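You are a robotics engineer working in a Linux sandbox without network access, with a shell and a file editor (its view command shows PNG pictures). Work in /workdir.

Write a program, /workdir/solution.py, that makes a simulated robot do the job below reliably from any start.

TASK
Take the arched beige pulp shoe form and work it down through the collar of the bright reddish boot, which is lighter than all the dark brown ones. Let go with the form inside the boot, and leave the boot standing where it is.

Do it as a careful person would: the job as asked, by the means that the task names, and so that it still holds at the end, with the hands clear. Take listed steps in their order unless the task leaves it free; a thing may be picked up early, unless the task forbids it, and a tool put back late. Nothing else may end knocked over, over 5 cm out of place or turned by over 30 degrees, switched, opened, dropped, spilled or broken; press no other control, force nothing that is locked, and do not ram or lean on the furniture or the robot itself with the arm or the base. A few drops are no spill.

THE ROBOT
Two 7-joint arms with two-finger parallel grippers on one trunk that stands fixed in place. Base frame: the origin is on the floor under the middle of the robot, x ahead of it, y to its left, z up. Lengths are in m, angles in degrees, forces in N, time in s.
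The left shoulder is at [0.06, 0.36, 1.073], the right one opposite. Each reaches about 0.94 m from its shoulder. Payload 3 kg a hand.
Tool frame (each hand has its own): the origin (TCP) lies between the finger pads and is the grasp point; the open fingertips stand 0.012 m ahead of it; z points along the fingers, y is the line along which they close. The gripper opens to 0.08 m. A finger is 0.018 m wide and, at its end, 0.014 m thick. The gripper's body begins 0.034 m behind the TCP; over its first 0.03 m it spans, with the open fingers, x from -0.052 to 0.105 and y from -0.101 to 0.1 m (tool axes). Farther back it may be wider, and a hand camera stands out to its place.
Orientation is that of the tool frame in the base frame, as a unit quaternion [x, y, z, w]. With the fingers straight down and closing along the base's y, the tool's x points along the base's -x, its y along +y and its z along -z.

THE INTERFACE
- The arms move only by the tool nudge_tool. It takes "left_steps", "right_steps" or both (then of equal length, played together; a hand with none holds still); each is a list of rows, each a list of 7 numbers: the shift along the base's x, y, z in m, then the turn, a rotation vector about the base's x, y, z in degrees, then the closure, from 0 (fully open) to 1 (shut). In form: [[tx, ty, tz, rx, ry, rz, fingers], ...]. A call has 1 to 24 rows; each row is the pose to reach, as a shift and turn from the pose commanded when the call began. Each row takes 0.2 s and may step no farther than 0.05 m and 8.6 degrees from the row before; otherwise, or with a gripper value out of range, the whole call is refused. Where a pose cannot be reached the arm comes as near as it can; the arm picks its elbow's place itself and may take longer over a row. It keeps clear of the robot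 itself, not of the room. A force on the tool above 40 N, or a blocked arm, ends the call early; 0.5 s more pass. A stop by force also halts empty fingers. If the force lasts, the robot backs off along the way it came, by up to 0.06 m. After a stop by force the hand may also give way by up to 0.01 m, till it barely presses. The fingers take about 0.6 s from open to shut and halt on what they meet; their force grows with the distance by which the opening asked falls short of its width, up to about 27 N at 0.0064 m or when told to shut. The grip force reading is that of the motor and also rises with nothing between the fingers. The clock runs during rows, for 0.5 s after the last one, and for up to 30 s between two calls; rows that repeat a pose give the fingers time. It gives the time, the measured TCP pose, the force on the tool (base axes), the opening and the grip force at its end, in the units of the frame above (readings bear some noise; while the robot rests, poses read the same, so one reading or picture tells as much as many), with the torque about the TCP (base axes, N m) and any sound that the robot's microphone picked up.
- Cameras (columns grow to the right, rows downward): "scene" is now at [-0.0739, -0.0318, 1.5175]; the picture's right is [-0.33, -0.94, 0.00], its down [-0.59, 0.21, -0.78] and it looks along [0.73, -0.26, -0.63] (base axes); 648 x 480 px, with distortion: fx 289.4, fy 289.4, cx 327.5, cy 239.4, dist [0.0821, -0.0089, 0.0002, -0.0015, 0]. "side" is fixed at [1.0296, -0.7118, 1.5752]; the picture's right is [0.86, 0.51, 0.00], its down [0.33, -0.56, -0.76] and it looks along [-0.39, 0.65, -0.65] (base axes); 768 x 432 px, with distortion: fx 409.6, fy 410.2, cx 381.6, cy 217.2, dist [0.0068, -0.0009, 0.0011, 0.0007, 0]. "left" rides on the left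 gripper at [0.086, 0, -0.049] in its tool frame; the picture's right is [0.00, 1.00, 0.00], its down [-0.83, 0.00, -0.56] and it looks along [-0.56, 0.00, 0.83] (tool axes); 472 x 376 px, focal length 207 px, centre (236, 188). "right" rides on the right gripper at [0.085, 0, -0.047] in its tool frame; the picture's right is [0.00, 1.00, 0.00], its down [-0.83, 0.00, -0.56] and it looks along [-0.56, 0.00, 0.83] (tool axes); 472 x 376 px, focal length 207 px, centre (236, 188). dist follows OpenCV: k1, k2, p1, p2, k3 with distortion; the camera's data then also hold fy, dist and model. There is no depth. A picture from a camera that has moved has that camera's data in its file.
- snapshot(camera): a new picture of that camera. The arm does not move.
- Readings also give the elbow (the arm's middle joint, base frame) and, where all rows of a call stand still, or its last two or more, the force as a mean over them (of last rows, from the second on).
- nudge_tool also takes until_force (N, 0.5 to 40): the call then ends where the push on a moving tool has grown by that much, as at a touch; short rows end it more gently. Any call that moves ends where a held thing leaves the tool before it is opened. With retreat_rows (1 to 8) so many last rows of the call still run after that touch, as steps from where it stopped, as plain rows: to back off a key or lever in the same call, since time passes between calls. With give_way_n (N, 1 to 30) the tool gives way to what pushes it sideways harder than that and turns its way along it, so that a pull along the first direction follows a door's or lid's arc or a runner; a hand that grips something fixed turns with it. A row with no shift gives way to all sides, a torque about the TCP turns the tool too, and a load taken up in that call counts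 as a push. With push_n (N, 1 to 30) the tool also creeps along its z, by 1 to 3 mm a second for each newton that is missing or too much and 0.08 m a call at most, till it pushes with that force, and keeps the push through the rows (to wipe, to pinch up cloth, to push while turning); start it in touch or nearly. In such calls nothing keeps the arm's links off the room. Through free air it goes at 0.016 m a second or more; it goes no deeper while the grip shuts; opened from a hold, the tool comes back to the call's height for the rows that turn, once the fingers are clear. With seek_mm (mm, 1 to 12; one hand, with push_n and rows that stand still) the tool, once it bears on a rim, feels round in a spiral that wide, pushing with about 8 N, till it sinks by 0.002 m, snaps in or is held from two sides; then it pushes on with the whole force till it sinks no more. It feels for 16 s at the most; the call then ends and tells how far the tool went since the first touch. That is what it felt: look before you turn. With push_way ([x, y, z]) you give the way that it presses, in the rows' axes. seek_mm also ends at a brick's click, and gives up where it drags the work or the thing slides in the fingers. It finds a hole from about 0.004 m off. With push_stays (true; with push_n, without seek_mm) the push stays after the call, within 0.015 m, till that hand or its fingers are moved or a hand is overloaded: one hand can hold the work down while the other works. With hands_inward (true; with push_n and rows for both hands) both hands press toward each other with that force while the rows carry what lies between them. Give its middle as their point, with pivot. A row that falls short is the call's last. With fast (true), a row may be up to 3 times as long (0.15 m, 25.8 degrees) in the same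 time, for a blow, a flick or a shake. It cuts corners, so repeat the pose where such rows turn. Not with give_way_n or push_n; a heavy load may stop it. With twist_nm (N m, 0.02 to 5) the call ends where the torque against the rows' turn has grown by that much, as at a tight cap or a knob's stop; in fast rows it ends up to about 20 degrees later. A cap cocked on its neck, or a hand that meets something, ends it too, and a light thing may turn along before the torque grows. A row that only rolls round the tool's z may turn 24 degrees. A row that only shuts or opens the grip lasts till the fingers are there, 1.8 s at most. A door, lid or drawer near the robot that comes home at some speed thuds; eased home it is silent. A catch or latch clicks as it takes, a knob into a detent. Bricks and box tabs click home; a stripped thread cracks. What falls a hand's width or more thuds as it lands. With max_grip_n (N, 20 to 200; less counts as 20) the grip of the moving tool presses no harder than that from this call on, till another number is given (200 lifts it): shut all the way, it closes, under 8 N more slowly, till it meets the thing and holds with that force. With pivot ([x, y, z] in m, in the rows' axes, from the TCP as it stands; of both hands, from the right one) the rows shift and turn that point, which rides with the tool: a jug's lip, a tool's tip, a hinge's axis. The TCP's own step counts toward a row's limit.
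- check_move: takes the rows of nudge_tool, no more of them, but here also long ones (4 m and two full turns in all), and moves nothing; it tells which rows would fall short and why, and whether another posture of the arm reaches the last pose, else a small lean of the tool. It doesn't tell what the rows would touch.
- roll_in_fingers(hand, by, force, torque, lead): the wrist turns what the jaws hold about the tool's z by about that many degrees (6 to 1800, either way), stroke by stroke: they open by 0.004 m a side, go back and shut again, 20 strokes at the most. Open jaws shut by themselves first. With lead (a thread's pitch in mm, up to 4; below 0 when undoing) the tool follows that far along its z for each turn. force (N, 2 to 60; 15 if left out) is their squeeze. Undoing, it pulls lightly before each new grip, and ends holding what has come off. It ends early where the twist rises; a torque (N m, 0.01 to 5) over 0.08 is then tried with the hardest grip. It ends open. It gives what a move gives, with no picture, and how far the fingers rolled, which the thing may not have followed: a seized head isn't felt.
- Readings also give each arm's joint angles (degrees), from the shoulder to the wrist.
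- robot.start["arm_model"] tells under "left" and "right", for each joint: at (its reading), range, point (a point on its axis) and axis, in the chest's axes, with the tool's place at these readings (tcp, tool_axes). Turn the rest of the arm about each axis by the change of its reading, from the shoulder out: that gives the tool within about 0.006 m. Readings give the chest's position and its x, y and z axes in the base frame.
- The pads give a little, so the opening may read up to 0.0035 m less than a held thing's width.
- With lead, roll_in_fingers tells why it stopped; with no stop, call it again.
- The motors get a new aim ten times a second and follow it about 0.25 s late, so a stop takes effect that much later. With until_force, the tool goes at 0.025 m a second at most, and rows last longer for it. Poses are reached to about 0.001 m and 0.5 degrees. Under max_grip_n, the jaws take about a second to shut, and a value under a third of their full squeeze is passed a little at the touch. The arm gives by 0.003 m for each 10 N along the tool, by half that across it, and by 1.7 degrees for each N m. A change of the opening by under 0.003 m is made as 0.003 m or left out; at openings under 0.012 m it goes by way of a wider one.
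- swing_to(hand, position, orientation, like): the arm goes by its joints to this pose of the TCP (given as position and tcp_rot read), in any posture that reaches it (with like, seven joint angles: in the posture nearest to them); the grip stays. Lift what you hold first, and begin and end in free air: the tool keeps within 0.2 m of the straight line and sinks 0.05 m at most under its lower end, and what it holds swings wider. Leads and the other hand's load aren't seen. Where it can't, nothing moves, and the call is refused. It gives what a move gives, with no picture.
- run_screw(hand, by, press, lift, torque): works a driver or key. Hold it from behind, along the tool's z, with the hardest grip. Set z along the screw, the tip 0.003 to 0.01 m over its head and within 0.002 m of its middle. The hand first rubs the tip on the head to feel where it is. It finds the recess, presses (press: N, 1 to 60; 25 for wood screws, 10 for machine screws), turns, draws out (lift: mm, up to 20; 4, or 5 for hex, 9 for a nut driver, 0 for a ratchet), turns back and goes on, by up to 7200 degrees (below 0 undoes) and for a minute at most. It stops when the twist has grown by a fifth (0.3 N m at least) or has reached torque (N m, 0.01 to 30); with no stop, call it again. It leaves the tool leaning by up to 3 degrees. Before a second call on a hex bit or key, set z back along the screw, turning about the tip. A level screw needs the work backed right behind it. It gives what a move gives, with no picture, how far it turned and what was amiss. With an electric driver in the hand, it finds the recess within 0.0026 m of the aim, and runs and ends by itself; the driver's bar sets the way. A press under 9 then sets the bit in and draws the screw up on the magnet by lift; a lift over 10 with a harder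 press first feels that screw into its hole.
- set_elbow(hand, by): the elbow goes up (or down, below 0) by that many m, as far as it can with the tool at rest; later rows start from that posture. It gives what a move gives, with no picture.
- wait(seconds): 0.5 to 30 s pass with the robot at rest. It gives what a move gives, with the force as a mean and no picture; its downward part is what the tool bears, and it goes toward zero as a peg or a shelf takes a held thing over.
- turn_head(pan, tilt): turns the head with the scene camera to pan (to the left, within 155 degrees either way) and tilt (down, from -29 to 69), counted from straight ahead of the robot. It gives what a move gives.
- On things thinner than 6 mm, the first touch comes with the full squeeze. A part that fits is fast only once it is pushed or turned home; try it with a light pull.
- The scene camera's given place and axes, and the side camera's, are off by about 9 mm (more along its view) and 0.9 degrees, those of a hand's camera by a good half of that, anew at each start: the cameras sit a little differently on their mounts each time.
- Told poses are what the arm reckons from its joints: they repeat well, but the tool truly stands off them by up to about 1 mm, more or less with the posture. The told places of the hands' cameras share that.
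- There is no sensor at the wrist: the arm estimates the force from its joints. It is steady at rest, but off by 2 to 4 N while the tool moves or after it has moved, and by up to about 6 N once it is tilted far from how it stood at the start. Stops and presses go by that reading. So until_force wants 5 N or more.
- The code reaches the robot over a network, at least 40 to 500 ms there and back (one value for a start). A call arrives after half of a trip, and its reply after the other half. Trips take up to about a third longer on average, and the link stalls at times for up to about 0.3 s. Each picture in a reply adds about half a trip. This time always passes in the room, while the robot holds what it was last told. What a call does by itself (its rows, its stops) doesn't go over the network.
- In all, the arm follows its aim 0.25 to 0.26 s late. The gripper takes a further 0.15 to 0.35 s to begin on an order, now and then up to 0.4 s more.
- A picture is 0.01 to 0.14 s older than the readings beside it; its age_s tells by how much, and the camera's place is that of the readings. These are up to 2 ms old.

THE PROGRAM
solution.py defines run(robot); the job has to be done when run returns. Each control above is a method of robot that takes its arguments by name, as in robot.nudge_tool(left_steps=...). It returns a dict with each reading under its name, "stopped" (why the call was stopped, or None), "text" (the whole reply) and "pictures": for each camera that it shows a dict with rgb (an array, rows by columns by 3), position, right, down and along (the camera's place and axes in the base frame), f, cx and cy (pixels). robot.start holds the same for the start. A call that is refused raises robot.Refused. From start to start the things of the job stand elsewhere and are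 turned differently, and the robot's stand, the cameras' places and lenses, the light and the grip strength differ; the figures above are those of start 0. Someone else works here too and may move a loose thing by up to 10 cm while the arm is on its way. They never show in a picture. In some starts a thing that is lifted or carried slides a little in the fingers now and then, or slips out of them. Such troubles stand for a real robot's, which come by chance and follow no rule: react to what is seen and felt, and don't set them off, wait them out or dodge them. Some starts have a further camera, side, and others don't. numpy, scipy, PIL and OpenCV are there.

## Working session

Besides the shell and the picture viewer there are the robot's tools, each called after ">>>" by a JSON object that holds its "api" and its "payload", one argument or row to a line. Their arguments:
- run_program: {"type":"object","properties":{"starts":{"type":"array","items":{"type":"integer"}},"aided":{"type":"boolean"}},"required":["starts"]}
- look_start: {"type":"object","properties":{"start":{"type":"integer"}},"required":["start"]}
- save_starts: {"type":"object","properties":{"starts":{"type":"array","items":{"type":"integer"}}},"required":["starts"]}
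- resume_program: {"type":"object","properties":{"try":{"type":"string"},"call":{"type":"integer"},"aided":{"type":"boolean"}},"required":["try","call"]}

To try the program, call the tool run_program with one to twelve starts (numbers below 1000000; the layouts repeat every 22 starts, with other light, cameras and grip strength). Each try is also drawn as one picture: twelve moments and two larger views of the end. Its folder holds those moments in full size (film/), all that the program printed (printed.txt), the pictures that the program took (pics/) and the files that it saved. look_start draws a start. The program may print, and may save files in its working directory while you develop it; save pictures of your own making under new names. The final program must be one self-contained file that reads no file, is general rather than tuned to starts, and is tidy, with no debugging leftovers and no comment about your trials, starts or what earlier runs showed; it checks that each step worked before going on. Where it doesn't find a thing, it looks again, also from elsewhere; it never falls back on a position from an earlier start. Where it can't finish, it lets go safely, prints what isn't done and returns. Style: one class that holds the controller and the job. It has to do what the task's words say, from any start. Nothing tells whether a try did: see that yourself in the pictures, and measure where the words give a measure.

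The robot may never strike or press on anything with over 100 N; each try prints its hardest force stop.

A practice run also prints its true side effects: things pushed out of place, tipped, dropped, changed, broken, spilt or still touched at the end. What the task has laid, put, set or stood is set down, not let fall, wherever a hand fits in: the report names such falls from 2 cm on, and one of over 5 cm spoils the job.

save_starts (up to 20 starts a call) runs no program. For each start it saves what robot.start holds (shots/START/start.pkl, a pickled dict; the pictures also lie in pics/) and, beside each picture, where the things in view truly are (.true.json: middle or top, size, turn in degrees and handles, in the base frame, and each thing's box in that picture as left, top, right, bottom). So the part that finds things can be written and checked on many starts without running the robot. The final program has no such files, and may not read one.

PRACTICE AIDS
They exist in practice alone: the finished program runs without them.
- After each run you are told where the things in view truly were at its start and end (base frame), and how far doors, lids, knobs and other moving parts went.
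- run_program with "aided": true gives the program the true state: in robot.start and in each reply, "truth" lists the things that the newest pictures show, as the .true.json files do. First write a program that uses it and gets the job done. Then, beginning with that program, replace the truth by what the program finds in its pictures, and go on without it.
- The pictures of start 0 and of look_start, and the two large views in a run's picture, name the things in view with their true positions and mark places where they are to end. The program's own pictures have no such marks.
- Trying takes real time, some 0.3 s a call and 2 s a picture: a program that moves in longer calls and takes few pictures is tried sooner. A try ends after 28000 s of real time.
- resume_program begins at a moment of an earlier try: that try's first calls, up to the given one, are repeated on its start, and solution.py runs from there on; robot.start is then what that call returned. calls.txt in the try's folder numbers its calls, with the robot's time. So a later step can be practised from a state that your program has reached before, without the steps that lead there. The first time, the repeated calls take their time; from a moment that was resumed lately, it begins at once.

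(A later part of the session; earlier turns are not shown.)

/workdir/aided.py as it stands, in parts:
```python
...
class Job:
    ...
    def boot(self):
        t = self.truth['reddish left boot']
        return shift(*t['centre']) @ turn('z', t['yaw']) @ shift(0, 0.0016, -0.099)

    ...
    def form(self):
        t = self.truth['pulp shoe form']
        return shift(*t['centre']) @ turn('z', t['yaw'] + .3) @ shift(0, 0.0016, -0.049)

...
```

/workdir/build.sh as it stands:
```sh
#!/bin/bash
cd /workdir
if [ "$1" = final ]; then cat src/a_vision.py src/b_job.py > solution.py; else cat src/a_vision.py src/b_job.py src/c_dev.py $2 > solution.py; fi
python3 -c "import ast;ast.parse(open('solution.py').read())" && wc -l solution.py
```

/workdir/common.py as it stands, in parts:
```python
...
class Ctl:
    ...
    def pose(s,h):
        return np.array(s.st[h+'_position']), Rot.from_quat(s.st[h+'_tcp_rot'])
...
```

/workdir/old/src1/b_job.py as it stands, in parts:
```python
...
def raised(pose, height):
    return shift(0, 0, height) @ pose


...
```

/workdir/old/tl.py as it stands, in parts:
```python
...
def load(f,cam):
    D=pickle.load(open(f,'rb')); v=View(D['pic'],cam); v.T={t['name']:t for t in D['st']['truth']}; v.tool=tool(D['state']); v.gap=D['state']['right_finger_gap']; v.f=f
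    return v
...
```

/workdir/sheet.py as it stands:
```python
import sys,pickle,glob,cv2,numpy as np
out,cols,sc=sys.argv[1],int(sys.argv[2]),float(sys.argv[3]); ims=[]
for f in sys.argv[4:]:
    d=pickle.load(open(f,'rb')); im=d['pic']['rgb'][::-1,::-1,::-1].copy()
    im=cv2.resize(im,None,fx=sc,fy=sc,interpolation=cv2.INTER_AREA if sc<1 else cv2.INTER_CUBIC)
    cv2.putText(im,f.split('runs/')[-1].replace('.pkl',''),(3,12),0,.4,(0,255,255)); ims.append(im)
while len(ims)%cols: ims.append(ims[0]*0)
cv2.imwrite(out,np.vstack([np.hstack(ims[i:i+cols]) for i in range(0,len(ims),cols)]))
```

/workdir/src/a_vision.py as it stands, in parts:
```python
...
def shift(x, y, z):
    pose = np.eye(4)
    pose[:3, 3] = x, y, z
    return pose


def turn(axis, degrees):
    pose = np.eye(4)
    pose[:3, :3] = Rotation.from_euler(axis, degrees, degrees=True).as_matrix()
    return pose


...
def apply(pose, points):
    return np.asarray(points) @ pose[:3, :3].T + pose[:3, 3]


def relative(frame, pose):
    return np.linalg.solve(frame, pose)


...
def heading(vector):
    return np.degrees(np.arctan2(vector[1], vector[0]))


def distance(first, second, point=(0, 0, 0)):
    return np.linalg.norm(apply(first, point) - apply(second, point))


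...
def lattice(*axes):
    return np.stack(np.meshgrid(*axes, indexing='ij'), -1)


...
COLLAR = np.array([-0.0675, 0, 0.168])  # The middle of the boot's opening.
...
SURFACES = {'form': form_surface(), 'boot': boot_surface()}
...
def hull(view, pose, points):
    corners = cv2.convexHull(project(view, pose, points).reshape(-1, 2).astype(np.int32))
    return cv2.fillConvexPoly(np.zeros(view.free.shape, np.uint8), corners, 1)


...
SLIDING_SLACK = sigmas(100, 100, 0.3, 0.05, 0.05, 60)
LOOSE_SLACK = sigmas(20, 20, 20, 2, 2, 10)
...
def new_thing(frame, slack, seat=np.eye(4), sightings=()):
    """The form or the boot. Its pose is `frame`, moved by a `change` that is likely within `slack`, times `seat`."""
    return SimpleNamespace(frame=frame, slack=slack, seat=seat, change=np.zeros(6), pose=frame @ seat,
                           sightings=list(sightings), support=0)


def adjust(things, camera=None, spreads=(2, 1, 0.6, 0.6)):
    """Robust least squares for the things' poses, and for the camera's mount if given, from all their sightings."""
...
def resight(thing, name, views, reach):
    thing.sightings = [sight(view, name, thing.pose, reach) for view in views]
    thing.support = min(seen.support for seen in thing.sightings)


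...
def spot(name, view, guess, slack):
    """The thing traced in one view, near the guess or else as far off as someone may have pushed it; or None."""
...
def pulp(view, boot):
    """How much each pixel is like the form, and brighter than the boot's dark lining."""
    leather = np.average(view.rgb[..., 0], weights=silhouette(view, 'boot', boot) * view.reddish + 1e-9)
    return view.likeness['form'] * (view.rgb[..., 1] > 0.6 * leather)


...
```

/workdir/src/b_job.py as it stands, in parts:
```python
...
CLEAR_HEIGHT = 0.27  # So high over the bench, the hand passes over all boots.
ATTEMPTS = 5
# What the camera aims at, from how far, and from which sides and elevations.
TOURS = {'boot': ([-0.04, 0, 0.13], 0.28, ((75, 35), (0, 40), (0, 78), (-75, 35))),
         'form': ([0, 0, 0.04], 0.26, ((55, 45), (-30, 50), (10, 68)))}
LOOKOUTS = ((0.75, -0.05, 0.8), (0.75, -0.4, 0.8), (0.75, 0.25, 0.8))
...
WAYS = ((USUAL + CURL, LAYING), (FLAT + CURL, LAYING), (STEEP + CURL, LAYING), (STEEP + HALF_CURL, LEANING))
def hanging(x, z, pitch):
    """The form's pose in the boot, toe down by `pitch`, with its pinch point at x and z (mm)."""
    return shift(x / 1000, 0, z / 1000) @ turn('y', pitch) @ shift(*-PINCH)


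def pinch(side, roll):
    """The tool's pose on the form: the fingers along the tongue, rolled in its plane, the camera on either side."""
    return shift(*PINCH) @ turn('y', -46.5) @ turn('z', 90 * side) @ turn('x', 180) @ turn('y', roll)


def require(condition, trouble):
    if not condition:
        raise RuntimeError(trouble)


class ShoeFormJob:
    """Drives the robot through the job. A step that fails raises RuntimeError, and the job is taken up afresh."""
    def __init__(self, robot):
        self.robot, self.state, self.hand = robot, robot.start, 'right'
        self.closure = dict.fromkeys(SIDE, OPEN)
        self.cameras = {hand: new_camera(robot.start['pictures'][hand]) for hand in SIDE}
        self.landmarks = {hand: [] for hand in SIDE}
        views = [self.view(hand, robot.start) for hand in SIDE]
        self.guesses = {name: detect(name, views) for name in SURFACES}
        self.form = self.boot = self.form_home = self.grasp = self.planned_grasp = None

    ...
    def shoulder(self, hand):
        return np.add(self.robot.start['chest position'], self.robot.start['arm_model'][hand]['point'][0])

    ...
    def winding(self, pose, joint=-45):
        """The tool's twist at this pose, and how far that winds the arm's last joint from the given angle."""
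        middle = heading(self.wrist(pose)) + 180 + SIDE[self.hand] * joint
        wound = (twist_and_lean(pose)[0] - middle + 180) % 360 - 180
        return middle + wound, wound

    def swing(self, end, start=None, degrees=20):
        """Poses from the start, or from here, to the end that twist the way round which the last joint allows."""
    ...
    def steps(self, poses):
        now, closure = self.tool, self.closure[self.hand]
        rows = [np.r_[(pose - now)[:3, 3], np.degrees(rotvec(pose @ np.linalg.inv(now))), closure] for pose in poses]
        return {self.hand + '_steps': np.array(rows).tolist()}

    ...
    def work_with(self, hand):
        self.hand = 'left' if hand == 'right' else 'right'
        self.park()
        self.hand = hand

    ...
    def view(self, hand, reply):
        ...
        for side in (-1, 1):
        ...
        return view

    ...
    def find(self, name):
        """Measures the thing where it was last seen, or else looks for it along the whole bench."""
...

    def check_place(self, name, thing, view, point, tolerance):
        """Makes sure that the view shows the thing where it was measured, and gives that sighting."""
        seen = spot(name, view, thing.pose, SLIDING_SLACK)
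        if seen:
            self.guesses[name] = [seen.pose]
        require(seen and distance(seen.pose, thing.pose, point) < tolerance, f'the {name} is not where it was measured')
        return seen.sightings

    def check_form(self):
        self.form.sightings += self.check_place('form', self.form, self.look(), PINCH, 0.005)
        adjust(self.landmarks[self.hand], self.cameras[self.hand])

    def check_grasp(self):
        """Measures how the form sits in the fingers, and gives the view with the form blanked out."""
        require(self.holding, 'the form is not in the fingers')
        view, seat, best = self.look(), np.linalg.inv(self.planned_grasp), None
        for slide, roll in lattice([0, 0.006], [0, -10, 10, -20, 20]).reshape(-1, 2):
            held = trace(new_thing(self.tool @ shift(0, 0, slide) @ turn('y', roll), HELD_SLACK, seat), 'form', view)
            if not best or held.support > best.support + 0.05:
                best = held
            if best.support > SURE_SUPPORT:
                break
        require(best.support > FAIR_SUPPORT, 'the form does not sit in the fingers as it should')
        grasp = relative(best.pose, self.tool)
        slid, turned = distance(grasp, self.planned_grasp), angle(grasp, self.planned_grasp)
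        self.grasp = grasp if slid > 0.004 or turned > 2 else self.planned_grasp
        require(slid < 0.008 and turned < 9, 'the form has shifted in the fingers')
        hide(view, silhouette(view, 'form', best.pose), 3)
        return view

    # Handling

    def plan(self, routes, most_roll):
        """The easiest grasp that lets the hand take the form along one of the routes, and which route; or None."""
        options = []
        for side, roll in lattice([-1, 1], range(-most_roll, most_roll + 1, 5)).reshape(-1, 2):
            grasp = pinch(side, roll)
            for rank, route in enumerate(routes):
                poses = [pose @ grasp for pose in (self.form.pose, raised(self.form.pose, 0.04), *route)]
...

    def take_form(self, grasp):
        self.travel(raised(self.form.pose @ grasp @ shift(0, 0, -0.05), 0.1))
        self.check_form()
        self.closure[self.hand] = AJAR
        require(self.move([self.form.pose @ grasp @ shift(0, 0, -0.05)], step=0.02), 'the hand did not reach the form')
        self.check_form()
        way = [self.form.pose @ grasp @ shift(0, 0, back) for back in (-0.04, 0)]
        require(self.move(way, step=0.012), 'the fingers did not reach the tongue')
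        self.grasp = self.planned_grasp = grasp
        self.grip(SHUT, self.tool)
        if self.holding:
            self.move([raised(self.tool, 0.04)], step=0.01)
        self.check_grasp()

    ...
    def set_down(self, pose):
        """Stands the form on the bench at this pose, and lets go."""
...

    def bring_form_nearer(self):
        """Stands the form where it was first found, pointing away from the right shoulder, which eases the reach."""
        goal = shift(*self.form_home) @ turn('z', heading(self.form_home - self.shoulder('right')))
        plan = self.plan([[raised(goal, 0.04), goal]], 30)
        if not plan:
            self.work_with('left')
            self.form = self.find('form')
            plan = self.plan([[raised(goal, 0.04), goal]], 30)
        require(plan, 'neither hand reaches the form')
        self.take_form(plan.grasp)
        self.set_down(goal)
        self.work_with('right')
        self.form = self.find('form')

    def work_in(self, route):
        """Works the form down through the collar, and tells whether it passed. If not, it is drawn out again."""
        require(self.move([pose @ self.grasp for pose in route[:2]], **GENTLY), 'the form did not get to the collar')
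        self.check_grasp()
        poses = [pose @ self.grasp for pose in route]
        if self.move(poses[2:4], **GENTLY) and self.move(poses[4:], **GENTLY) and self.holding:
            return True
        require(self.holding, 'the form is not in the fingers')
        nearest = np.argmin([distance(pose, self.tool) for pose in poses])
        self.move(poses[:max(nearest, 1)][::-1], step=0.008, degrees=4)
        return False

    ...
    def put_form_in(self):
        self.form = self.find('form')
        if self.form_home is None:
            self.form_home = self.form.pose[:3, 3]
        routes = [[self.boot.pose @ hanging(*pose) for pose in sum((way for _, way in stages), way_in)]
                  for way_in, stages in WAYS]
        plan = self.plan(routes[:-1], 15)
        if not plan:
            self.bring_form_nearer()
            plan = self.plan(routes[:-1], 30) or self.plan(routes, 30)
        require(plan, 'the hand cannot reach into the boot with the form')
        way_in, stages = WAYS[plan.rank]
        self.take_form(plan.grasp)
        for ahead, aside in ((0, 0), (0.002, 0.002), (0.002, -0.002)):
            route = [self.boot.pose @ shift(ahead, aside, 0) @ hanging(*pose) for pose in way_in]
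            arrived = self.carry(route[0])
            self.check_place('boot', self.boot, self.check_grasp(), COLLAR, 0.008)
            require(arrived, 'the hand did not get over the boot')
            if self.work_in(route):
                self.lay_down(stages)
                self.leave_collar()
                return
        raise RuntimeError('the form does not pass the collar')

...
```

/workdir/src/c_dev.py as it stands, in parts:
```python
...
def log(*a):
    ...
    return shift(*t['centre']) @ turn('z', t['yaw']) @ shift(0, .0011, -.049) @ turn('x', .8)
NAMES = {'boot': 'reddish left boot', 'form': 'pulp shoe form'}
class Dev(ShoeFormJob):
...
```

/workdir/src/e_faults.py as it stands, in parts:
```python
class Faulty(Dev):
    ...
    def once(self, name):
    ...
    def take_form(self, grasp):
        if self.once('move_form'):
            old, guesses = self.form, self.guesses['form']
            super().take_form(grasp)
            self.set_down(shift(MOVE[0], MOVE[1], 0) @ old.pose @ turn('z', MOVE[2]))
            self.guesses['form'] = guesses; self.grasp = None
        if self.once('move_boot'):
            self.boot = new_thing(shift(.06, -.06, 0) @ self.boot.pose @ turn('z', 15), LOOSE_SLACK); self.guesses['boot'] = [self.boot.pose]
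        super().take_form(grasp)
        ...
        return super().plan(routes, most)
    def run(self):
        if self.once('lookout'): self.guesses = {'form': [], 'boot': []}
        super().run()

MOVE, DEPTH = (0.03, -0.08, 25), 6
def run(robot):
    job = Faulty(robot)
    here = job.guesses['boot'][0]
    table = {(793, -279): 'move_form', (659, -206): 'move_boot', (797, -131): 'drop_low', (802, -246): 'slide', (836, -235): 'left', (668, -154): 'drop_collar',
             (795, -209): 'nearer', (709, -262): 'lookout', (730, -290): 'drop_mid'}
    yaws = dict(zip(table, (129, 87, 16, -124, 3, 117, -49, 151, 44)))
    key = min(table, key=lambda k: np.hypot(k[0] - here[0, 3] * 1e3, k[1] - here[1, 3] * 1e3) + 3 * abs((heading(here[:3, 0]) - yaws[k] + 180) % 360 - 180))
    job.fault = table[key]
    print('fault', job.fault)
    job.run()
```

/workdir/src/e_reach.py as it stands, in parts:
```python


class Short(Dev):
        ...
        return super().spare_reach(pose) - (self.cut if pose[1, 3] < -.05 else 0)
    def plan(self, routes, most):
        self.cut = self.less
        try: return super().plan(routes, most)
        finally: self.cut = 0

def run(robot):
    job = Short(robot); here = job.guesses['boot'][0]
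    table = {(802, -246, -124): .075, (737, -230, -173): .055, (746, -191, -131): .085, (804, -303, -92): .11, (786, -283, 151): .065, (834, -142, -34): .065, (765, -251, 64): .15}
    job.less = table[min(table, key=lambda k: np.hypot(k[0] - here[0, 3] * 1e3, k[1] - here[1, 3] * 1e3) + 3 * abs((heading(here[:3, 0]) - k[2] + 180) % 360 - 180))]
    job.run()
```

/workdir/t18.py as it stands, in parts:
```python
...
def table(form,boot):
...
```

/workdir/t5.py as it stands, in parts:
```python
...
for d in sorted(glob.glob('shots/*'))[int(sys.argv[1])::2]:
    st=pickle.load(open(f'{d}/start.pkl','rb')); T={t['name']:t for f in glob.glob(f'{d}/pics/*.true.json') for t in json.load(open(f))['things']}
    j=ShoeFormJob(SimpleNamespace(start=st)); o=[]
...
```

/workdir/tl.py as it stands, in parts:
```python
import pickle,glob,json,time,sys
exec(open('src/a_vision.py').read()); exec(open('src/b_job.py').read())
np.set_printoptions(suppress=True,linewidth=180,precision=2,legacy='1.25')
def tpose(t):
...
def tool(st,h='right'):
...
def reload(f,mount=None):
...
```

```bash
cd /workdir && ls runs/034_start8/film | head -20; grep -n "blocked" -r runs/034_start8/*.txt | cut -c1-300; ls runs/034_start3/v_1[3-9]*; python3 sheet.py pics/a.png 3 1 runs/034_start3/v_16* runs/034_start21/v_16* runs/034_start8/v_14* runs/034_start16/v_16* runs/034_start10/v_16* runs/034_start18/v_16*; grep measure runs/034_start8/log.txt | grep boot | cut -c1-100
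```

```text
00_0s.png
01_22s.png
02_39s.png
03_60s.png
04_82s.png
05_97s.png
06_120s.png
07_146s.png
08_173s.png
09_216s.png
10_257s.png
11_298s.png
runs/034_start8/log.txt:23:MISS 30 take_form stopped in row 5 (right hand): the arm was blocked (hand on [ -4. -13.5 -11.  1.2  0.2 -1.2] [-1.1, 0.6, 0.4] [-7.1, 82.7, 65.9, 64.3, -36.5, 22.6, -108.8] [-164.1 175.7 156.3]
runs/034_start8/log.txt:34:MISS 45 take_form stopped in row 5 (right hand): the arm was blocked (hand on [ -3.5 -14.2 -8.7  1.  0.4 -1. ] [-1.6, -0.2, -2.7] [-7.5, 83.7, 67.1, 64.5, -50.0, 22.4, -98.2] [-181.4 174.  155.4]
runs/034_start3/v_13_checkform.pkl
runs/034_start3/v_14_checkform.pkl
runs/034_start3/v_15_checkgrasp.pkl
runs/034_start3/v_16_checkgrasp.pkl
runs/034_start3/v_17_lookat.pkl
runs/034_start3/v_18_lookat.pkl
runs/034_start3/v_19_lookat.pkl
measure boot right 0 4 (([ 834.2, -141.1, 761.6]), -33.4, [0.7, 0.69, 0.74, 0.8], ([-1.4, 5.1, -1.1,
measure boot right 15 19 (([ 831.1, -142.6, 760.2]), -36.2, [0.66, 0.69, 0.7, 0.82], ([-1.9, 3.9, -1
measure boot right 30 34 (([ 818.5, -154.5, 760.5]), -42.3, [0.69, 0.73, 0.74, 0.8], ([-2.1, 4.1, -1
measure boot right 45 49 (([ 804.7, -157.5, 760.5]), -54.3, [0.6, 0.73, 0.74, 0.91], ([-2.2, 4.1, -1
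measure boot right 63 67 (([ 804.7, -162.7, 760.6]), -53.1, [0.63, 0.73, 0.76, 0.91], ([-2. , 3.8, -
```

View /workdir/pics/a.png

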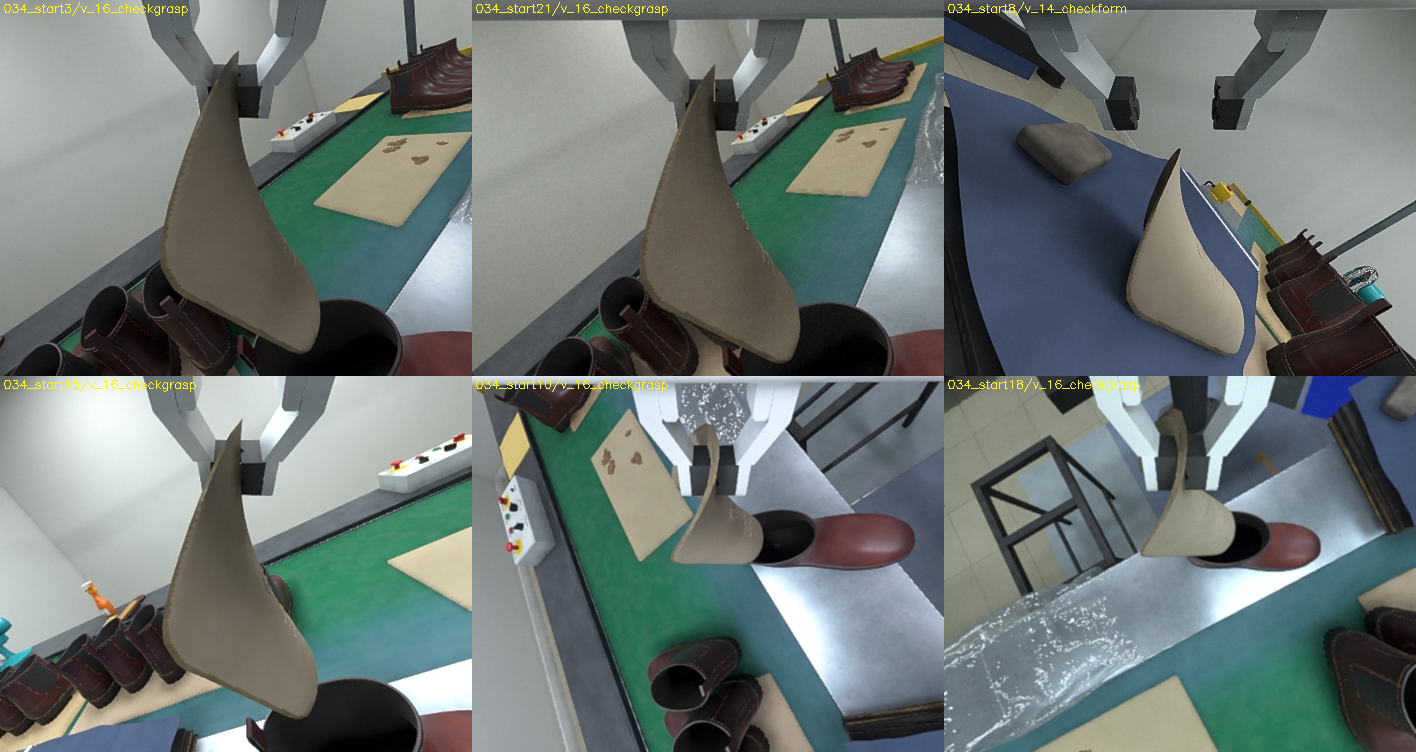

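```bash
cd /workdir && cat > t20.py <<'EOF'
exec(open('tl.py').read())
np.set_printoptions(precision=0)
PTS=np.vstack([SURFACES['boot'][::2,::3].reshape(-1,3),[[-.133,0,.198]]])
def near(T,B):
    p=apply(relative(T,B),PTS); z=np.clip(p[:,2],-.25,-.04); d=np.linalg.norm(p-np.c_[0*z,0*z,z],axis=1); k=d.argmin()
    return round(d[k]*1e3),p[k]*1e3,PTS[k]*1e3
for d in sorted(glob.glob('runs/034_start8')+glob.glob('runs/02[57]_*')+glob.glob('runs/026_start[46]')):
    for f in sorted(glob.glob(d+'/v_*checkform.pkl'))[1::2]:
        D=pickle.load(open(f,'rb')); T=tool(D['state'],D['hand'])@shift(0,0,.05); r=near(T,D['boot'])
        if r[0]<170: print(f[5:-14],*r, 'elbow',apply(np.linalg.inv(T),D['state'][D['hand']+'_elbow'])*1e3)
EOF
python3 t20.py; python3 - <<'EOF'
import pickle
st=pickle.load(open('/workdir/shots/0/start.pkl','rb')); m=st['arm_model']['right']
import numpy as np
print(m.keys()); print(np.round(np.array(m['point'])-m['tcp'],3)); print(m['at'], m['range'])
EOF
```

```text
026_start6/v_14 147 [ 135.   58. -162.] [-133.    0.  198.] elbow [  16.  135. -643.]
034_start8/v_14 63 [  11.   62. -183.] [-133.    0.  198.] elbow [-153.  245. -594.]
034_start8/v_23 116 [ 100.   60. -149.] [-133.    0.  198.] elbow [  94.  180. -628.]
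034_start8/v_29 61 [  12.   59. -178.] [-133.    0.  198.] elbow [-124.  264. -592.]
034_start8/v_38 116 [  98.   61. -151.] [-133.    0.  198.] elbow [ 117.  193. -621.]
034_start8/v_44 65 [  21.   61. -178.] [-133.    0.  198.] elbow [ -83.  269. -597.]
034_start8/v_53 99 [  85.   51. -142.] [-133.    0.  198.] elbow [ 120.  203. -618.]
034_start8/v_59 63 [  41.   48. -160.] [-133.    0.  198.] elbow [ -15.  244. -614.]
dict_keys(['at', 'range', 'point', 'axis', 'slides', 'tcp', 'tool_axes'])
[[-0.492 -0.068 -0.12 ]
 [-0.492 -0.068 -0.12 ]
 [-0.557 -0.073  0.19 ]
 [-0.477 -0.062  0.206]
 [-0.087 -0.011  0.207]
 [-0.087 -0.011  0.207]
 [ 0.     0.     0.1  ]]
[3.52, -11.81, 3.99, 113.82, 0.83, 77.98, 7.23] [[-164.0, 164.0], [-99.0, 99.0], [-164.0, 164.0], [6.0, 174.0], [-164.0, 164.0], [-33.0, 179.0], [-209.0, 119.0]]
```

View /workdir/runs/034_start8/film/06_120s.png

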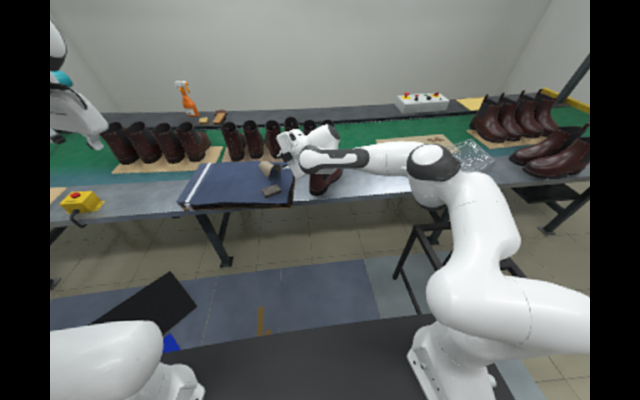

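```bash
cd /workdir && python3 - <<'EOF'
s=open('src/b_job.py').read()
def sub(a,b):
    global s
    assert s.count(a)==1,(a,s.count(a)); s=s.replace(a,b)
def between(a,b,new):
    global s
    i=s.index(a); j=s.index(b); s=s[:i]+new+s[j:]
sub("ATTEMPTS = 5\n","ATTEMPTS = 5\n# Points within the hand, its camera and the wrist, in the tool's frame.\nHAND = np.array([[0, -40, -70], [0, 40, -70], [50, 0, -60], [0, 0, -150], [0, 0, -230]]) / 1000\n")
sub("        self.form = self.boot =","        self.doubted = {}\n        self.form = self.boot =")
between("    def check_place","    def check_form",'''    def check_place(self, name, thing, view, point, tolerance):
        """Makes sure that the thing is where it was measured, and gives its sighting in the view."""
        seen = spot(name, view, thing.pose, SLIDING_SLACK)
        if seen and distance(seen.pose, thing.pose, point) < tolerance:
            return seen.sightings
        # One view does not outweigh a second full measurement that found the thing in the same place.
        confirmed = name in self.doubted and distance(self.doubted[name], thing.pose, point) < tolerance
        self.doubted[name] = thing.pose
        if seen and not confirmed:
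            self.guesses[name].insert(0, seen.pose)
        require(confirmed, f'the {name} is not seen where it was measured')
        return []

''')
between("    # Handling","    def take_form",'''    # Planning

    def clears_boot(self, pose):
        return cKDTree(apply(self.boot.pose, SURFACES['boot'].reshape(-1, 3))).query(apply(pose, HAND))[0].min() > 0.1

    def options(self, stands, routes, most_roll):
        """The grasps that suit the form at all the stands and on one of the routes, the easiest first."""
        found = []
        for side, roll in lattice([-1, 1], range(-most_roll, most_roll + 1, 5)).reshape(-1, 2):
            grasp = pinch(side, roll)
            if not all(self.clears_boot(stand @ grasp) for stand in stands):
                continue
            for rank, route in enumerate(routes):
                poses = [pose @ grasp for pose in (stands[0], raised(stands[0], 0.04), *route)]
                spare = min(map(self.spare_reach, poses))
                wound = max(abs(self.winding(pose)[1]) for pose in poses)
                if spare > 0.002:
                    cost = (roll / 12) ** 2 + 0.04 / spare + max(0, wound - 140) / 10 + 0.4 * side + 0.5 * (rank > 0)
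                    found.append(SimpleNamespace(cost=cost, grasp=grasp, rank=rank, poses=poses))
        return sorted(found, key=lambda option: option.cost)

    def plan(self, routes, most_roll, *later_stands):
        """The easiest option for the form as it stands now that the robot's own check lets pass; or None."""
        for option in self.options([self.form.pose, *later_stands], routes, most_roll)[:15]:
            taken, lifted, arrived, *others = option.poses
            near = taken @ shift(0, 0, -0.05)
            way = [*self.swing(raised(near, 0.1), degrees=90), near, taken, lifted, *self.swing(arrived, lifted, 60)]
            try:
                if 'would fall short' not in self.robot.check_move(**self.steps((way + others)[:24]))['text']:
                    return option
            except self.robot.Refused:
                continue
        return None

    def plan_way_in(self):
        """Chooses the grasp and the way. If it helps the reach, the form is first stood anew where it was found."""
        routes = [[self.boot.pose @ hanging(*pose) for pose in sum((way for _, way in stages), way_in)]
                  for way_in, stages in WAYS]
        stands = [shift(*self.form_home) @ turn('z', heading(self.form_home - self.shoulder('right')) - aside)
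                  for aside in (0, 20, 40)]
        for allowed in ((routes[:-1], 15), (routes[:-1], 25), (routes, 25)):
            plan = self.plan(*allowed)
            if not plan:
                choices = [(option.cost, stand) for stand in stands for option in self.options([stand], *allowed)]
                if choices:
                    self.stand_form_anew(min(choices, key=lambda choice: choice[0])[1])
                    plan = self.plan(*allowed)
            if plan:
                return plan.grasp, *WAYS[plan.rank]
        raise RuntimeError('the hand cannot reach into the boot with the form')

    # Handling

''')
between("    def bring_form_nearer","    def work_in",'''    def stand_form_anew(self, stand):
        plan = self.plan([[raised(stand, 0.04), stand]], 25, stand)
        if not plan:
            self.work_with('left')
            self.form = self.find('form')
            plan = self.plan([[raised(stand, 0.04), stand]], 25, stand)
        require(plan, 'neither hand reaches the form')
        self.take_form(plan.grasp)
        self.set_down(stand)
        self.work_with('right')
        self.form = self.find('form')

''')
between("        routes = [[self.boot.pose @ hanging(*pose) for pose in sum((way for _, way in stages), way_in)]\n                  for way_in, stages in WAYS]\n        plan = self.plan(routes[:-1], 15)","        for ahead, aside in",'''        grasp, way_in, stages = self.plan_way_in()
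        self.take_form(grasp)
''')
open('src/b_job.py','w').write(s)
s=open('src/c_dev.py').read()
sub("def plan(self, routes, most):\n        p = super().plan(routes, most)","def plan(self, routes, most, *a):\n        p = super().plan(routes, most, *a)")
sub("    def check_grasp","    def stand_form_anew(self, stand):\n        log('plan anew', round(heading(stand[:3, 0]))); super().stand_form_anew(stand)\n    def check_grasp")
open('src/c_dev.py','w').write(s)
s=open('src/e_reach.py').read()
sub("def plan(self, routes, most):","def options(self, *a):"); sub("super().plan(routes, most)","super().options(*a)")
sub("(802, -246, -124): .075","(802, -246, -124): .065"); sub("(804, -303, -92): .11","(804, -303, -92): .09"); sub("(746, -191, -131): .085","(746, -191, -131): .075");  sub("(834, -142, -34): .065","(834, -142, -34): .05"); sub("(765, -251, 64): .15","(765, -251, 64): .13")
open('src/e_reach.py','w').write(s)
EOF
cat > t19.py <<'EOF'
exec(open('tl.py').read())
for k in range(22):
    d=f'shots/{k}'; st=pickle.load(open(f'{d}/start.pkl','rb')); T={t['name']:t for f in glob.glob(f'{d}/pics/*.true.json') for t in json.load(open(f))['things']}
    j=ShoeFormJob.__new__(ShoeFormJob); j.robot=SimpleNamespace(start=st,check_move=lambda **k:{'text':''},Refused=KeyError); j.hand='right'; j.state=st; j.closure={'right':0}
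    j.form=SimpleNamespace(pose=tpose(T['pulp shoe form'])); j.boot=SimpleNamespace(pose=tpose(T['reddish left boot'])); j.form_home=j.form.pose[:3,3]
    t=time.time(); g,wi,_=j.plan_way_in()
    print(k,[(s,r) for s in (-1,1) for r in range(-30,31,5) if np.allclose(pinch(s,r),g)],[w[0] for w in WAYS].index(wi),round(cKDTree(apply(j.boot.pose, SURFACES['boot'].reshape(-1, 3))).query(apply(j.form.pose@g, HAND))[0].min()*1e3),round(time.time()-t,1),end='; ')
for f in sorted(glob.glob('runs/034_start8/v_*checkform.pkl'))[1::2]:
    D=pickle.load(open(f,'rb')); T=tool(D['state'],D['hand'])@shift(0,0,.05); print(f[-18:-14],round(cKDTree(apply(D['boot'], SURFACES['boot'].reshape(-1, 3))).query(apply(T, HAND))[0].min()*1e3),end='; ')
EOF
python3 t19.py; ./build.sh dev src/e_reach.py; awk 'length>120' src/b_job.py
```

```text
0 [(-1, 5)] 2 255 0.1; 1 [(-1, 0)] 0 255 0.1; 2 [(-1, 0)] 1 197 0.1; 3 [(-1, -10)] 2 259 0.1; 4 [(-1, -15)] 1 324 0.1; 5 [(-1, 0)] 0 179 0.1; 6 [(-1, -5)] 1 191 0.1; 7 [(-1, 5)] 0 304 0.1; 8 [(-1, -15)] 1 132 0.1; 9 [(-1, 0)] 0 281 0.1; 10 [(-1, 5)] 0 326 0.1; 11 [(-1, 5)] 0 248 0.1; 12 [(-1, 5)] 0 265 0.1; 13 [(-1, 5)] 0 347 0.1; 14 [(-1, 0)] 0 291 0.1; 15 [(-1, -5)] 0 132 0.1; 16 [(-1, -5)] 0 265 0.1; 17 [(-1, -5)] 0 274 0.1; 18 [(-1, 0)] 0 279 0.1; 19 [(-1, 0)] 0 312 0.1; 20 [(-1, 0)] 0 275 0.1; 21 [(-1, -5)] 0 187 0.1; v_08 142; v_14 72; v_23 93; v_29 71; v_38 97; v_44 79; v_53 87; v_59 82; 900 solution.py
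```

>>> {"api": "run_program", "payload": {
  "starts": [3,14,21,16,10,8,18],
  "aided": true
}}

```text
start 3: the program ran to its end; ended at 103 s after 50 calls; force stops 0; side effects: none; picture: runs/035_start3/film.png
truly, at the start (base frame, m): pulp shoe form middle [0.812, 0.136, 0.864], turned -2.0 degrees; reddish left boot middle [0.802, -0.246, 0.859], turned -124.0 degrees; crepe rubber block middle [0.659, 0.121, 0.827], turned -66.0 degrees; wrapping sheet middle [0.76, 0.233, 0.816], its own corners [[0.628, 0.46, 0.818], [0.586, 0.055, 0.817], [0.884, 0.014, 0.818], [0.927, 0.419, 0.816]], 100% lying open
truly, at the end (base frame, m): pulp shoe form middle [0.814, -0.228, 0.855], turned -125.0 degrees; reddish left boot middle [0.801, -0.246, 0.859], turned -124.0 degrees
Done: the form lies in the boot.

start 14: the program ran to its end; ended at 91 s after 50 calls; force stops 0; side effects: none; picture: runs/035_start14/film.png
truly, at the start (base frame, m): pulp shoe form middle [0.812, 0.136, 0.864], turned -2.0 degrees; reddish left boot middle [0.737, -0.23, 0.859], turned -173.0 degrees; crepe rubber block middle [0.659, 0.121, 0.827], turned -66.0 degrees; wrapping sheet middle [0.76, 0.233, 0.816], its own corners [[0.628, 0.46, 0.818], [0.586, 0.055, 0.817], [0.884, 0.014, 0.818], [0.927, 0.419, 0.816]], 100% lying open
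truly, at the end (base frame, m): pulp shoe form middle [0.759, -0.23, 0.856], turned -172.0 degrees; reddish left boot middle [0.736, -0.23, 0.859], turned -173.0 degrees
Not quite done: the form is in the boot, but its tongue stands over the rim.

start 21: the program ran to its end; ended at 113 s after 53 calls; force stops 0; side effects: none; picture: runs/035_start21/film.png
truly, at the start (base frame, m): pulp shoe form middle [0.762, 0.086, 0.864], turned -2.0 degrees; reddish left boot middle [0.746, -0.191, 0.859], turned -131.0 degrees; crepe rubber block middle [0.609, 0.071, 0.827], turned -66.0 degrees; wrapping sheet middle [0.71, 0.183, 0.816], its own corners [[0.578, 0.41, 0.818], [0.536, 0.005, 0.817], [0.834, -0.036, 0.818], [0.877, 0.369, 0.816]], 100% lying open; tied sheet bundle middle [0.707, 0.217, 0.787], turned -96.0 degrees
truly, at the end (base frame, m): pulp shoe form middle [0.75, -0.186, 0.835], turned -131.0 degrees; reddish left boot middle [0.743, -0.191, 0.859], turned -130.0 degrees
Done: the form lies in the boot.

start 16: the program ran to its end; ended at 92 s after 51 calls; force stops 0; side effects: none; picture: runs/035_start16/film.png
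truly, at the start (base frame, m): pulp shoe form middle [0.862, 0.136, 0.864], turned -2.0 degrees; reddish left boot middle [0.804, -0.303, 0.859], turned -92.0 degrees; crepe rubber block middle [0.709, 0.122, 0.827], turned -66.0 degrees
truly, at the end (base frame, m): pulp shoe form middle [0.807, -0.277, 0.848], turned -93.0 degrees; reddish left boot middle [0.805, -0.303, 0.859], turned -93.0 degrees
Done: the form lies in the boot.

start 10: the program ran to its end; ended at 124 s after 69 calls; force stops 0; side effects: none; picture: runs/035_start10/film.png
truly, at the start (base frame, m): pulp shoe form middle [0.862, 0.136, 0.864], turned -2.0 degrees; reddish left boot middle [0.786, -0.284, 0.859], turned 151.0 degrees; crepe rubber block middle [0.709, 0.121, 0.827], turned -66.0 degrees; wrapping sheet middle [0.81, 0.233, 0.816], its own corners [[0.678, 0.46, 0.818], [0.636, 0.055, 0.817], [0.934, 0.014, 0.818], [0.977, 0.419, 0.816]], 100% lying open
truly, at the end (base frame, m): pulp shoe form middle [0.803, -0.295, 0.858], turned 152.0 degrees; reddish left boot middle [0.784, -0.283, 0.859], turned 151.0 degrees
Done: the form lies in the boot.

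start 8: the program ran to its end; ended at 86 s after 51 calls; force stops 0; side effects: none; picture: runs/035_start8/film.png
truly, at the start (base frame, m): pulp shoe form middle [0.862, 0.136, 0.864], turned -2.0 degrees; reddish left boot middle [0.834, -0.142, 0.859], turned -33.0 degrees
truly, at the end (base frame, m): pulp shoe form middle [0.838, -0.143, 0.834], turned -31.0 degrees; reddish left boot middle [0.835, -0.143, 0.859], turned -34.0 degrees
Done: the form lies in the boot.

start 18: the program ran to its end; ended at 114 s after 52 calls; force stops 0; side effects: none; picture: runs/035_start18/film.png
truly, at the start (base frame, m): pulp shoe form middle [0.812, 0.136, 0.864], turned -2.0 degrees; reddish left boot middle [0.765, -0.251, 0.859], turned 64.0 degrees
truly, at the end (base frame, m): pulp shoe form middle [0.755, -0.261, 0.836], turned 62.0 degrees; reddish left boot middle [0.765, -0.245, 0.859], turned 62.0 degrees
Done: the form lies in the boot.
```

```bash
cd /workdir && for d in runs/035_*; do echo == $d $(grep -E "plan" $d/log.txt | cut -c6-230); grep -E "MISS|laid" $d/log.txt | cut -c1-130; done
```

```text
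== runs/035_start10 right None right None right None anew 32 right ([(-1, -5)], 0) right ([(1, -20)], 3)
laid [-64.1 -0.1 166. ]
== runs/035_start14 right None right None right ([(-1, 0)], 3)
laid [-63.9  0.5 165.8]
== runs/035_start16 right None right ([(-1, -25)], 2)
MISS 12 lay_down stopped in row 16 (right hand): the force on the tool change [ 0.9 30.9 -0.2 0.4 -0.3 -0. ] [-0.1, 0.1, 1.1] [5.9
laid [-74.4 -0.9 156.2]
== runs/035_start18 right None right ([(-1, 20)], 1)
laid [-42.5  0.3 151.7]
== runs/035_start21 right None right ([(-1, -25)], 2)
MISS 12 lay_down stopped in row 20 (right hand): the force on the tool change [0. 8.4 0.1 0.3 0.1 0.2] [-1.2, 0.9, -0.2] [29.4, 38
laid [-52.3  0. 152.4]
== runs/035_start3 right None right None right ([(-1, -25)], 3)
laid [-64.1 -0. 166.1]
== runs/035_start8 right None right ([(-1, -25)], 1)
MISS 12 lay_down stopped in row 20 (right hand): the force on the tool change [ 0.1 11.6 0.1 0.1 -0.  0. ] [-0.9, 3.2, -1.8] [-4.8
laid [-55.4 -0.1 152.9]
```

```bash
cd /workdir && export OMP_NUM_THREADS=1 && cat > t21.py <<'EOF'
exec(open('tl.py').read())
out=[]
for d in sorted(glob.glob(sys.argv[1])):
    F=sorted(glob.glob(d+'/v_*.pkl')); o=[]
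    for fs,D in ((F[:4],pickle.load(open(F[5],'rb'))),(F[-4:],pickle.load(open(F[-1],'rb')))):
        vs=[reload(f,D['mount']) for f in fs]; b=new_thing(D['boot'],LOOSE_SLACK); resight(b,'boot',vs,5); adjust([b])
        v=min(vs,key=lambda v:v.told[2,2]); o.append(round((pulp(v,b.pose)*hull(v,b.pose,0.85*SURFACES['boot'][-1]+.15*COLLAR)).sum()))
    out.append(f'{d.split("start")[1]}:{o[0]}/{o[1]}')
print(*out)
EOF
python3 t21.py 'runs/02[0157]_*'; grep -h "measure" runs/02[57]_*/log.txt | sed 's/.*\]), [-0-9.]*, \[\([0-9., ]*\)\].*/\1/' | python3 -c "
import sys
L=[[float(x) for x in l.split(',')] for l in sys.stdin]
print(sorted(min(l) for l in L)[:12], sorted(len(l) for l in L).count(2))"
```

```text
1000:0/686 1001:0/0 1002:0/733 1003:0/760 1004:0/1037 1005:0/375 1006:0/433 1007:0/327 1008:0/759 1009:0/594 1010:0/946 1011:0/838 1012:0/468 1013:0/578 1014:18/434 1015:0/474 1016:0/603 1017:0/610 1018:0/694 1019:0/536 151803:0/294 184762:0/701 273226:0/398 336145:0/823 469067:0/704 478280:0/621 626913:0/777 646039:0/824 781334:4/456 786290:0/514 874194:7/573 128913:0/419 257017:0/745 340119:0/329 372523:0/617 422482:0/461 465509:0/488 469494:0/1079 512970:0/694 658978:0/713 671504:0/844 698473:10/426
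[0.52, 0.55, 0.56, 0.59, 0.59, 0.59, 0.59, 0.59, 0.6, 0.61, 0.62, 0.62] 0
```

```bash
cd /workdir && python3 - <<'EOF'
s=open('src/e_faults.py').read()
i=s.index("    def plan(self"); j=s.index("    def run(self)")
s=s[:i]+'''    def options(self, stands, routes, most):
        if self.fault in ('nearer', 'left') and self.fired < 3 and stands[0] is self.form.pose and self.hand == 'right':
            if len(stands) == 1 and not self.fired: self.fired = 1 if self.fault == 'left' else 3; log('FAULT', self.fault); return []
            if len(stands) == 2: self.fired = 3; return []
        return super().options(stands, routes, most)
    def check_place(self, name, thing, view, point, tolerance):
        if self.fault == 'alarm' and name == 'boot': view.free[:] = 0
        return super().check_place(name, thing, view, point, tolerance)
'''+s[j:]
s=s.replace("        super().run()\n","""        if self.fault == 'unseen':
            real = form_in_collar
            globals()['form_in_collar'] = lambda *a: False if self.once('unseen') else real(*a)
        super().run()
""")
s=s.replace("if self.once('move_form'):","if self.once('move_form'):\n            MOVE = self.shove")
i=s.index("    table = {"); j=s.index("    print('fault'")
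s=s[:i]+'''    table = {(793, -279, 129): ('unseen', 0), (659, -206, 87): ('alarm', 0), (797, -131, 16): ('move_form', (-.02, -.095, 0)), (802, -246, -124): ('move_form', (.09, .03, -20)),
             (836, -235, 3): ('move_form', (.05, .08, 0)), (668, -154, 117): ('move_form', (.02, -.095, 20)), (795, -209, -49): ('left', 0), (834, -142, -34): ('nearer', 0), (730, -290, 44): ('drop_mid', 0)}
    job.fault, job.shove = table[min(table, key=lambda k: np.hypot(k[0] - here[0, 3] * 1e3, k[1] - here[1, 3] * 1e3) + 3 * abs((heading(here[:3, 0]) - k[2] + 180) % 360 - 180))]
'''+s[j:]
open('src/e_faults.py','w').write(s)
EOF
./build.sh dev src/e_faults.py
```

```text
942 solution.py
```

>>> {"api": "run_program", "payload": {
  "starts": [22,23,24,25,26,27,28,30,31],
  "aided": true
}}

```text
start 22: the program ran to its end; ended at 163 s after 81 calls; force stops 0; side effects: none; picture: runs/036_start22/film.png
truly, at the start (base frame, m): pulp shoe form middle [0.812, 0.086, 0.864], turned -2.0 degrees; reddish left boot middle [0.793, -0.279, 0.859], turned 129.0 degrees; crepe rubber block middle [0.659, 0.072, 0.827], turned -66.0 degrees; wrapping sheet middle [0.76, 0.184, 0.816], its own corners [[0.628, 0.41, 0.818], [0.586, 0.005, 0.817], [0.884, -0.036, 0.818], [0.927, 0.369, 0.816]], 100% lying open; tied sheet bundle middle [0.757, 0.217, 0.787], turned -96.0 degrees
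truly, at the end (base frame, m): pulp shoe form middle [0.797, -0.287, 0.835], turned 128.0 degrees; reddish left boot middle [0.79, -0.277, 0.859], turned 128.0 degrees
fault unseen
Setback: the form is nowhere to be seen standing on the bench.
Done: the form lies in the boot.

start 23: the program ran to its end; ended at 166 s after 86 calls; force stops 0; side effects: none; picture: runs/036_start23/film.png
truly, at the start (base frame, m): pulp shoe form middle [0.762, 0.186, 0.864], turned -2.0 degrees; reddish left boot middle [0.659, -0.206, 0.859], turned 87.0 degrees; crepe rubber block middle [0.609, 0.171, 0.827], turned -66.0 degrees; wrapping sheet middle [0.71, 0.283, 0.816], its own corners [[0.578, 0.51, 0.818], [0.536, 0.105, 0.817], [0.834, 0.064, 0.818], [0.877, 0.469, 0.816]], 100% lying open
truly, at the end (base frame, m): pulp shoe form middle [0.657, -0.222, 0.836], turned 87.0 degrees; reddish left boot middle [0.659, -0.205, 0.859], turned 87.0 degrees
fault alarm
Setback: the boot is not seen where it was measured.
Done: the form lies in the boot.

start 24: the program ran to its end; ended at 434 s after 229 calls; force stops 0; side effects: none; picture: runs/036_start24/film.png
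truly, at the start (base frame, m): pulp shoe form middle [0.862, 0.136, 0.864], turned -2.0 degrees; reddish left boot middle [0.797, -0.132, 0.859], turned 16.0 degrees
truly, at the end (base frame, m): pulp shoe form middle [0.842, -0.052, 0.775], turned 2.0 degrees; reddish left boot middle [0.797, -0.132, 0.859], turned 16.0 degrees
fault move_form
Setback: the form is not seen where it was measured.
Setback: the form is nowhere to be seen standing on the bench.
Setback: the form is nowhere to be seen standing on the bench.
Setback: the form is nowhere to be seen standing on the bench.
Setback: the form is nowhere to be seen standing on the bench.
Not done: the form was not seen inside the standing boot.

start 25: the program ran to its end; ended at 167 s after 86 calls; force stops 0; side effects: none; picture: runs/036_start25/film.png
truly, at the start (base frame, m): pulp shoe form middle [0.812, 0.136, 0.864], turned -2.0 degrees; reddish left boot middle [0.802, -0.246, 0.859], turned -124.0 degrees
truly, at the end (base frame, m): pulp shoe form middle [0.806, -0.237, 0.835], turned -122.0 degrees; reddish left boot middle [0.798, -0.248, 0.859], turned -123.0 degrees
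fault move_form
Setback: the form is not seen where it was measured.
Done: the form lies in the boot.

start 26: the program ran to its end; ended at 223 s after 113 calls; force stops 0; side effects: none; picture: runs/036_start26/film.png
truly, at the start (base frame, m): pulp shoe form middle [0.862, 0.186, 0.864], turned -2.0 degrees; reddish left boot middle [0.836, -0.235, 0.859], turned 3.0 degrees
truly, at the end (base frame, m): pulp shoe form middle [0.827, -0.236, 0.835], turned 5.0 degrees; reddish left boot middle [0.84, -0.237, 0.859], turned 4.0 degrees
fault move_form
Setback: the form is not seen where it was measured.
Done: the form lies in the boot.

start 27: the program ran to its end; ended at 469 s after 265 calls; force stops 0; side effects: none; picture: runs/036_start27/film.png
truly, at the start (base frame, m): pulp shoe form middle [0.762, 0.136, 0.864], turned -2.0 degrees; reddish left boot middle [0.668, -0.154, 0.859], turned 117.0 degrees; wrapping sheet middle [0.71, 0.233, 0.816], its own corners [[0.578, 0.46, 0.818], [0.536, 0.055, 0.817], [0.834, 0.014, 0.818], [0.877, 0.419, 0.816]], 100% lying open; crepe rubber block middle [0.609, 0.121, 0.827], turned -66.0 degrees
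truly, at the end (base frame, m): pulp shoe form middle [0.789, -0.059, 0.768], turned 15.0 degrees; reddish left boot middle [0.668, -0.154, 0.859], turned 117.0 degrees
fault move_form
Setback: the form is not seen where it was measured.
Setback: the form is nowhere to be seen standing on the bench.
Setback: the form is nowhere to be seen standing on the bench.
Setback: the form is nowhere to be seen standing on the bench.
Setback: the form is nowhere to be seen standing on the bench.
Not done: the form was not seen inside the standing boot.

start 28: the program ran to its end; ended at 161 s after 80 calls; force stops 0; side effects: none; picture: runs/036_start28/film.png
truly, at the start (base frame, m): pulp shoe form middle [0.812, 0.136, 0.864], turned -2.0 degrees; reddish left boot middle [0.795, -0.209, 0.859], turned -49.0 degrees; crepe rubber block middle [0.659, 0.121, 0.827], turned -66.0 degrees
truly, at the end (base frame, m): pulp shoe form middle [0.802, -0.217, 0.833], turned -48.0 degrees; reddish left boot middle [0.796, -0.211, 0.859], turned -49.0 degrees
fault left
Done: the form lies in the boot.

start 30: the program ran to its end; ended at 124 s after 78 calls; force stops 0; side effects: none; picture: runs/036_start30/film.png
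truly, at the start (base frame, m): pulp shoe form middle [0.862, 0.136, 0.864], turned -2.0 degrees; reddish left boot middle [0.834, -0.142, 0.859], turned -34.0 degrees; crepe rubber block middle [0.709, 0.121, 0.827], turned -66.0 degrees
truly, at the end (base frame, m): pulp shoe form middle [0.821, -0.135, 0.836], turned -32.0 degrees; reddish left boot middle [0.837, -0.146, 0.859], turned -33.0 degrees
fault nearer
Done: the form lies in the boot.

start 31: the program ran to its end; ended at 162 s after 84 calls; force stops 0; side effects: none; picture: runs/036_start31/film.png
truly, at the start (base frame, m): pulp shoe form middle [0.812, 0.086, 0.864], turned -2.0 degrees; reddish left boot middle [0.73, -0.29, 0.859], turned 44.0 degrees; crepe rubber block middle [0.659, 0.071, 0.827], turned -66.0 degrees
truly, at the end (base frame, m): pulp shoe form middle [0.719, -0.298, 0.836], turned 46.0 degrees; reddish left boot middle [0.732, -0.288, 0.859], turned 44.0 degrees
fault drop_mid
Setback: the form is not in the fingers.
Done: the form lies in the boot.
```

```bash
cd /workdir && for d in runs/036_*; do echo == $d $(grep -E "plan" $d/log.txt | cut -c6-230); grep -E "MISS" $d/log.txt | cut -c1-130; done
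```

```text
== runs/036_start22 right ([(-1, 5)], 2)
== runs/036_start23 right ([(-1, 0)], 0) right ([(-1, 0)], 0)
== runs/036_start24 right ([(-1, 0)], 1)
== runs/036_start25 right ([(-1, -10)], 2) right ([(-1, -15)], 0)
MISS 10 carry None [32.2 35.9 -8. -1.4 -7.1 -6.6] [-1.4, -0.6, -3.2] [41.8, 71.4, -9.5, 25.3, -25.5, 47.9, -29.0] [-344. -237.  27
MISS 10 set_down None [ 15.1 -60. -99.2 -1.4 -7.2 -6.6] [-0.7, -1.6, -3.0] [41.6, 71.8, -9.2, 24.7, -25.6, 48.1, -29.1] [-343.4 -2
MISS 10 set_down None [ 12.1 -74.9 -112.9  -1.2  -6.8  -6.1] [-1.3, -1.4, -2.9] [42.1, 71.5, -10.5, 26.1, -25.0, 47.3, -28.1] [-34
== runs/036_start26 right ([(-1, -15)], 1) right None anew 34 right None left ([(1, 0)], 0) right ([(-1, -15)], 1)
MISS 10 carry None [ 5.5 10.8 5.3 0.3 0.3 0.2] [0.9, 0.4, -2.1] [39.9, 76.0, -5.6, 25.0, -18.7, 34.5, -42.1] [-16.6 436.2 234.9]
MISS 10 set_down None [ 44.7 -24.5 -94.4 -0.1 -0.  0.3] [0.2, 0.7, -1.1] [40.1, 75.5, -6.1, 26.1, -18.4, 33.9, -42.0] [-16.5 436.3
MISS 10 set_down None [ 39.9 -42.1 -111.1  -0.5  -0.4  0.2] [-0.1, 0.1, -0.1] [44.6, 73.9, -19.6, 30.9, -1.8, 31.3, -46.4] [-17.1 
== runs/036_start27 right ([(-1, 0)], 0)
== runs/036_start28 right None anew 34 right None left ([(1, 0)], 0) right ([(-1, -5)], 1)
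== runs/036_start30 right None anew 12 right ([(-1, -5)], 0) right ([(-1, -15)], 1)
MISS 21 lay_down stopped in row 1 (right hand): the force on the tool changed [ 0.8 1.3 -0.5 0.1 0.3 0.1] [-0.1, 0.7, -0.3] [0.1, 
== runs/036_start31 right ([(-1, 0)], 0) right ([(-1, 0)], 0)
```

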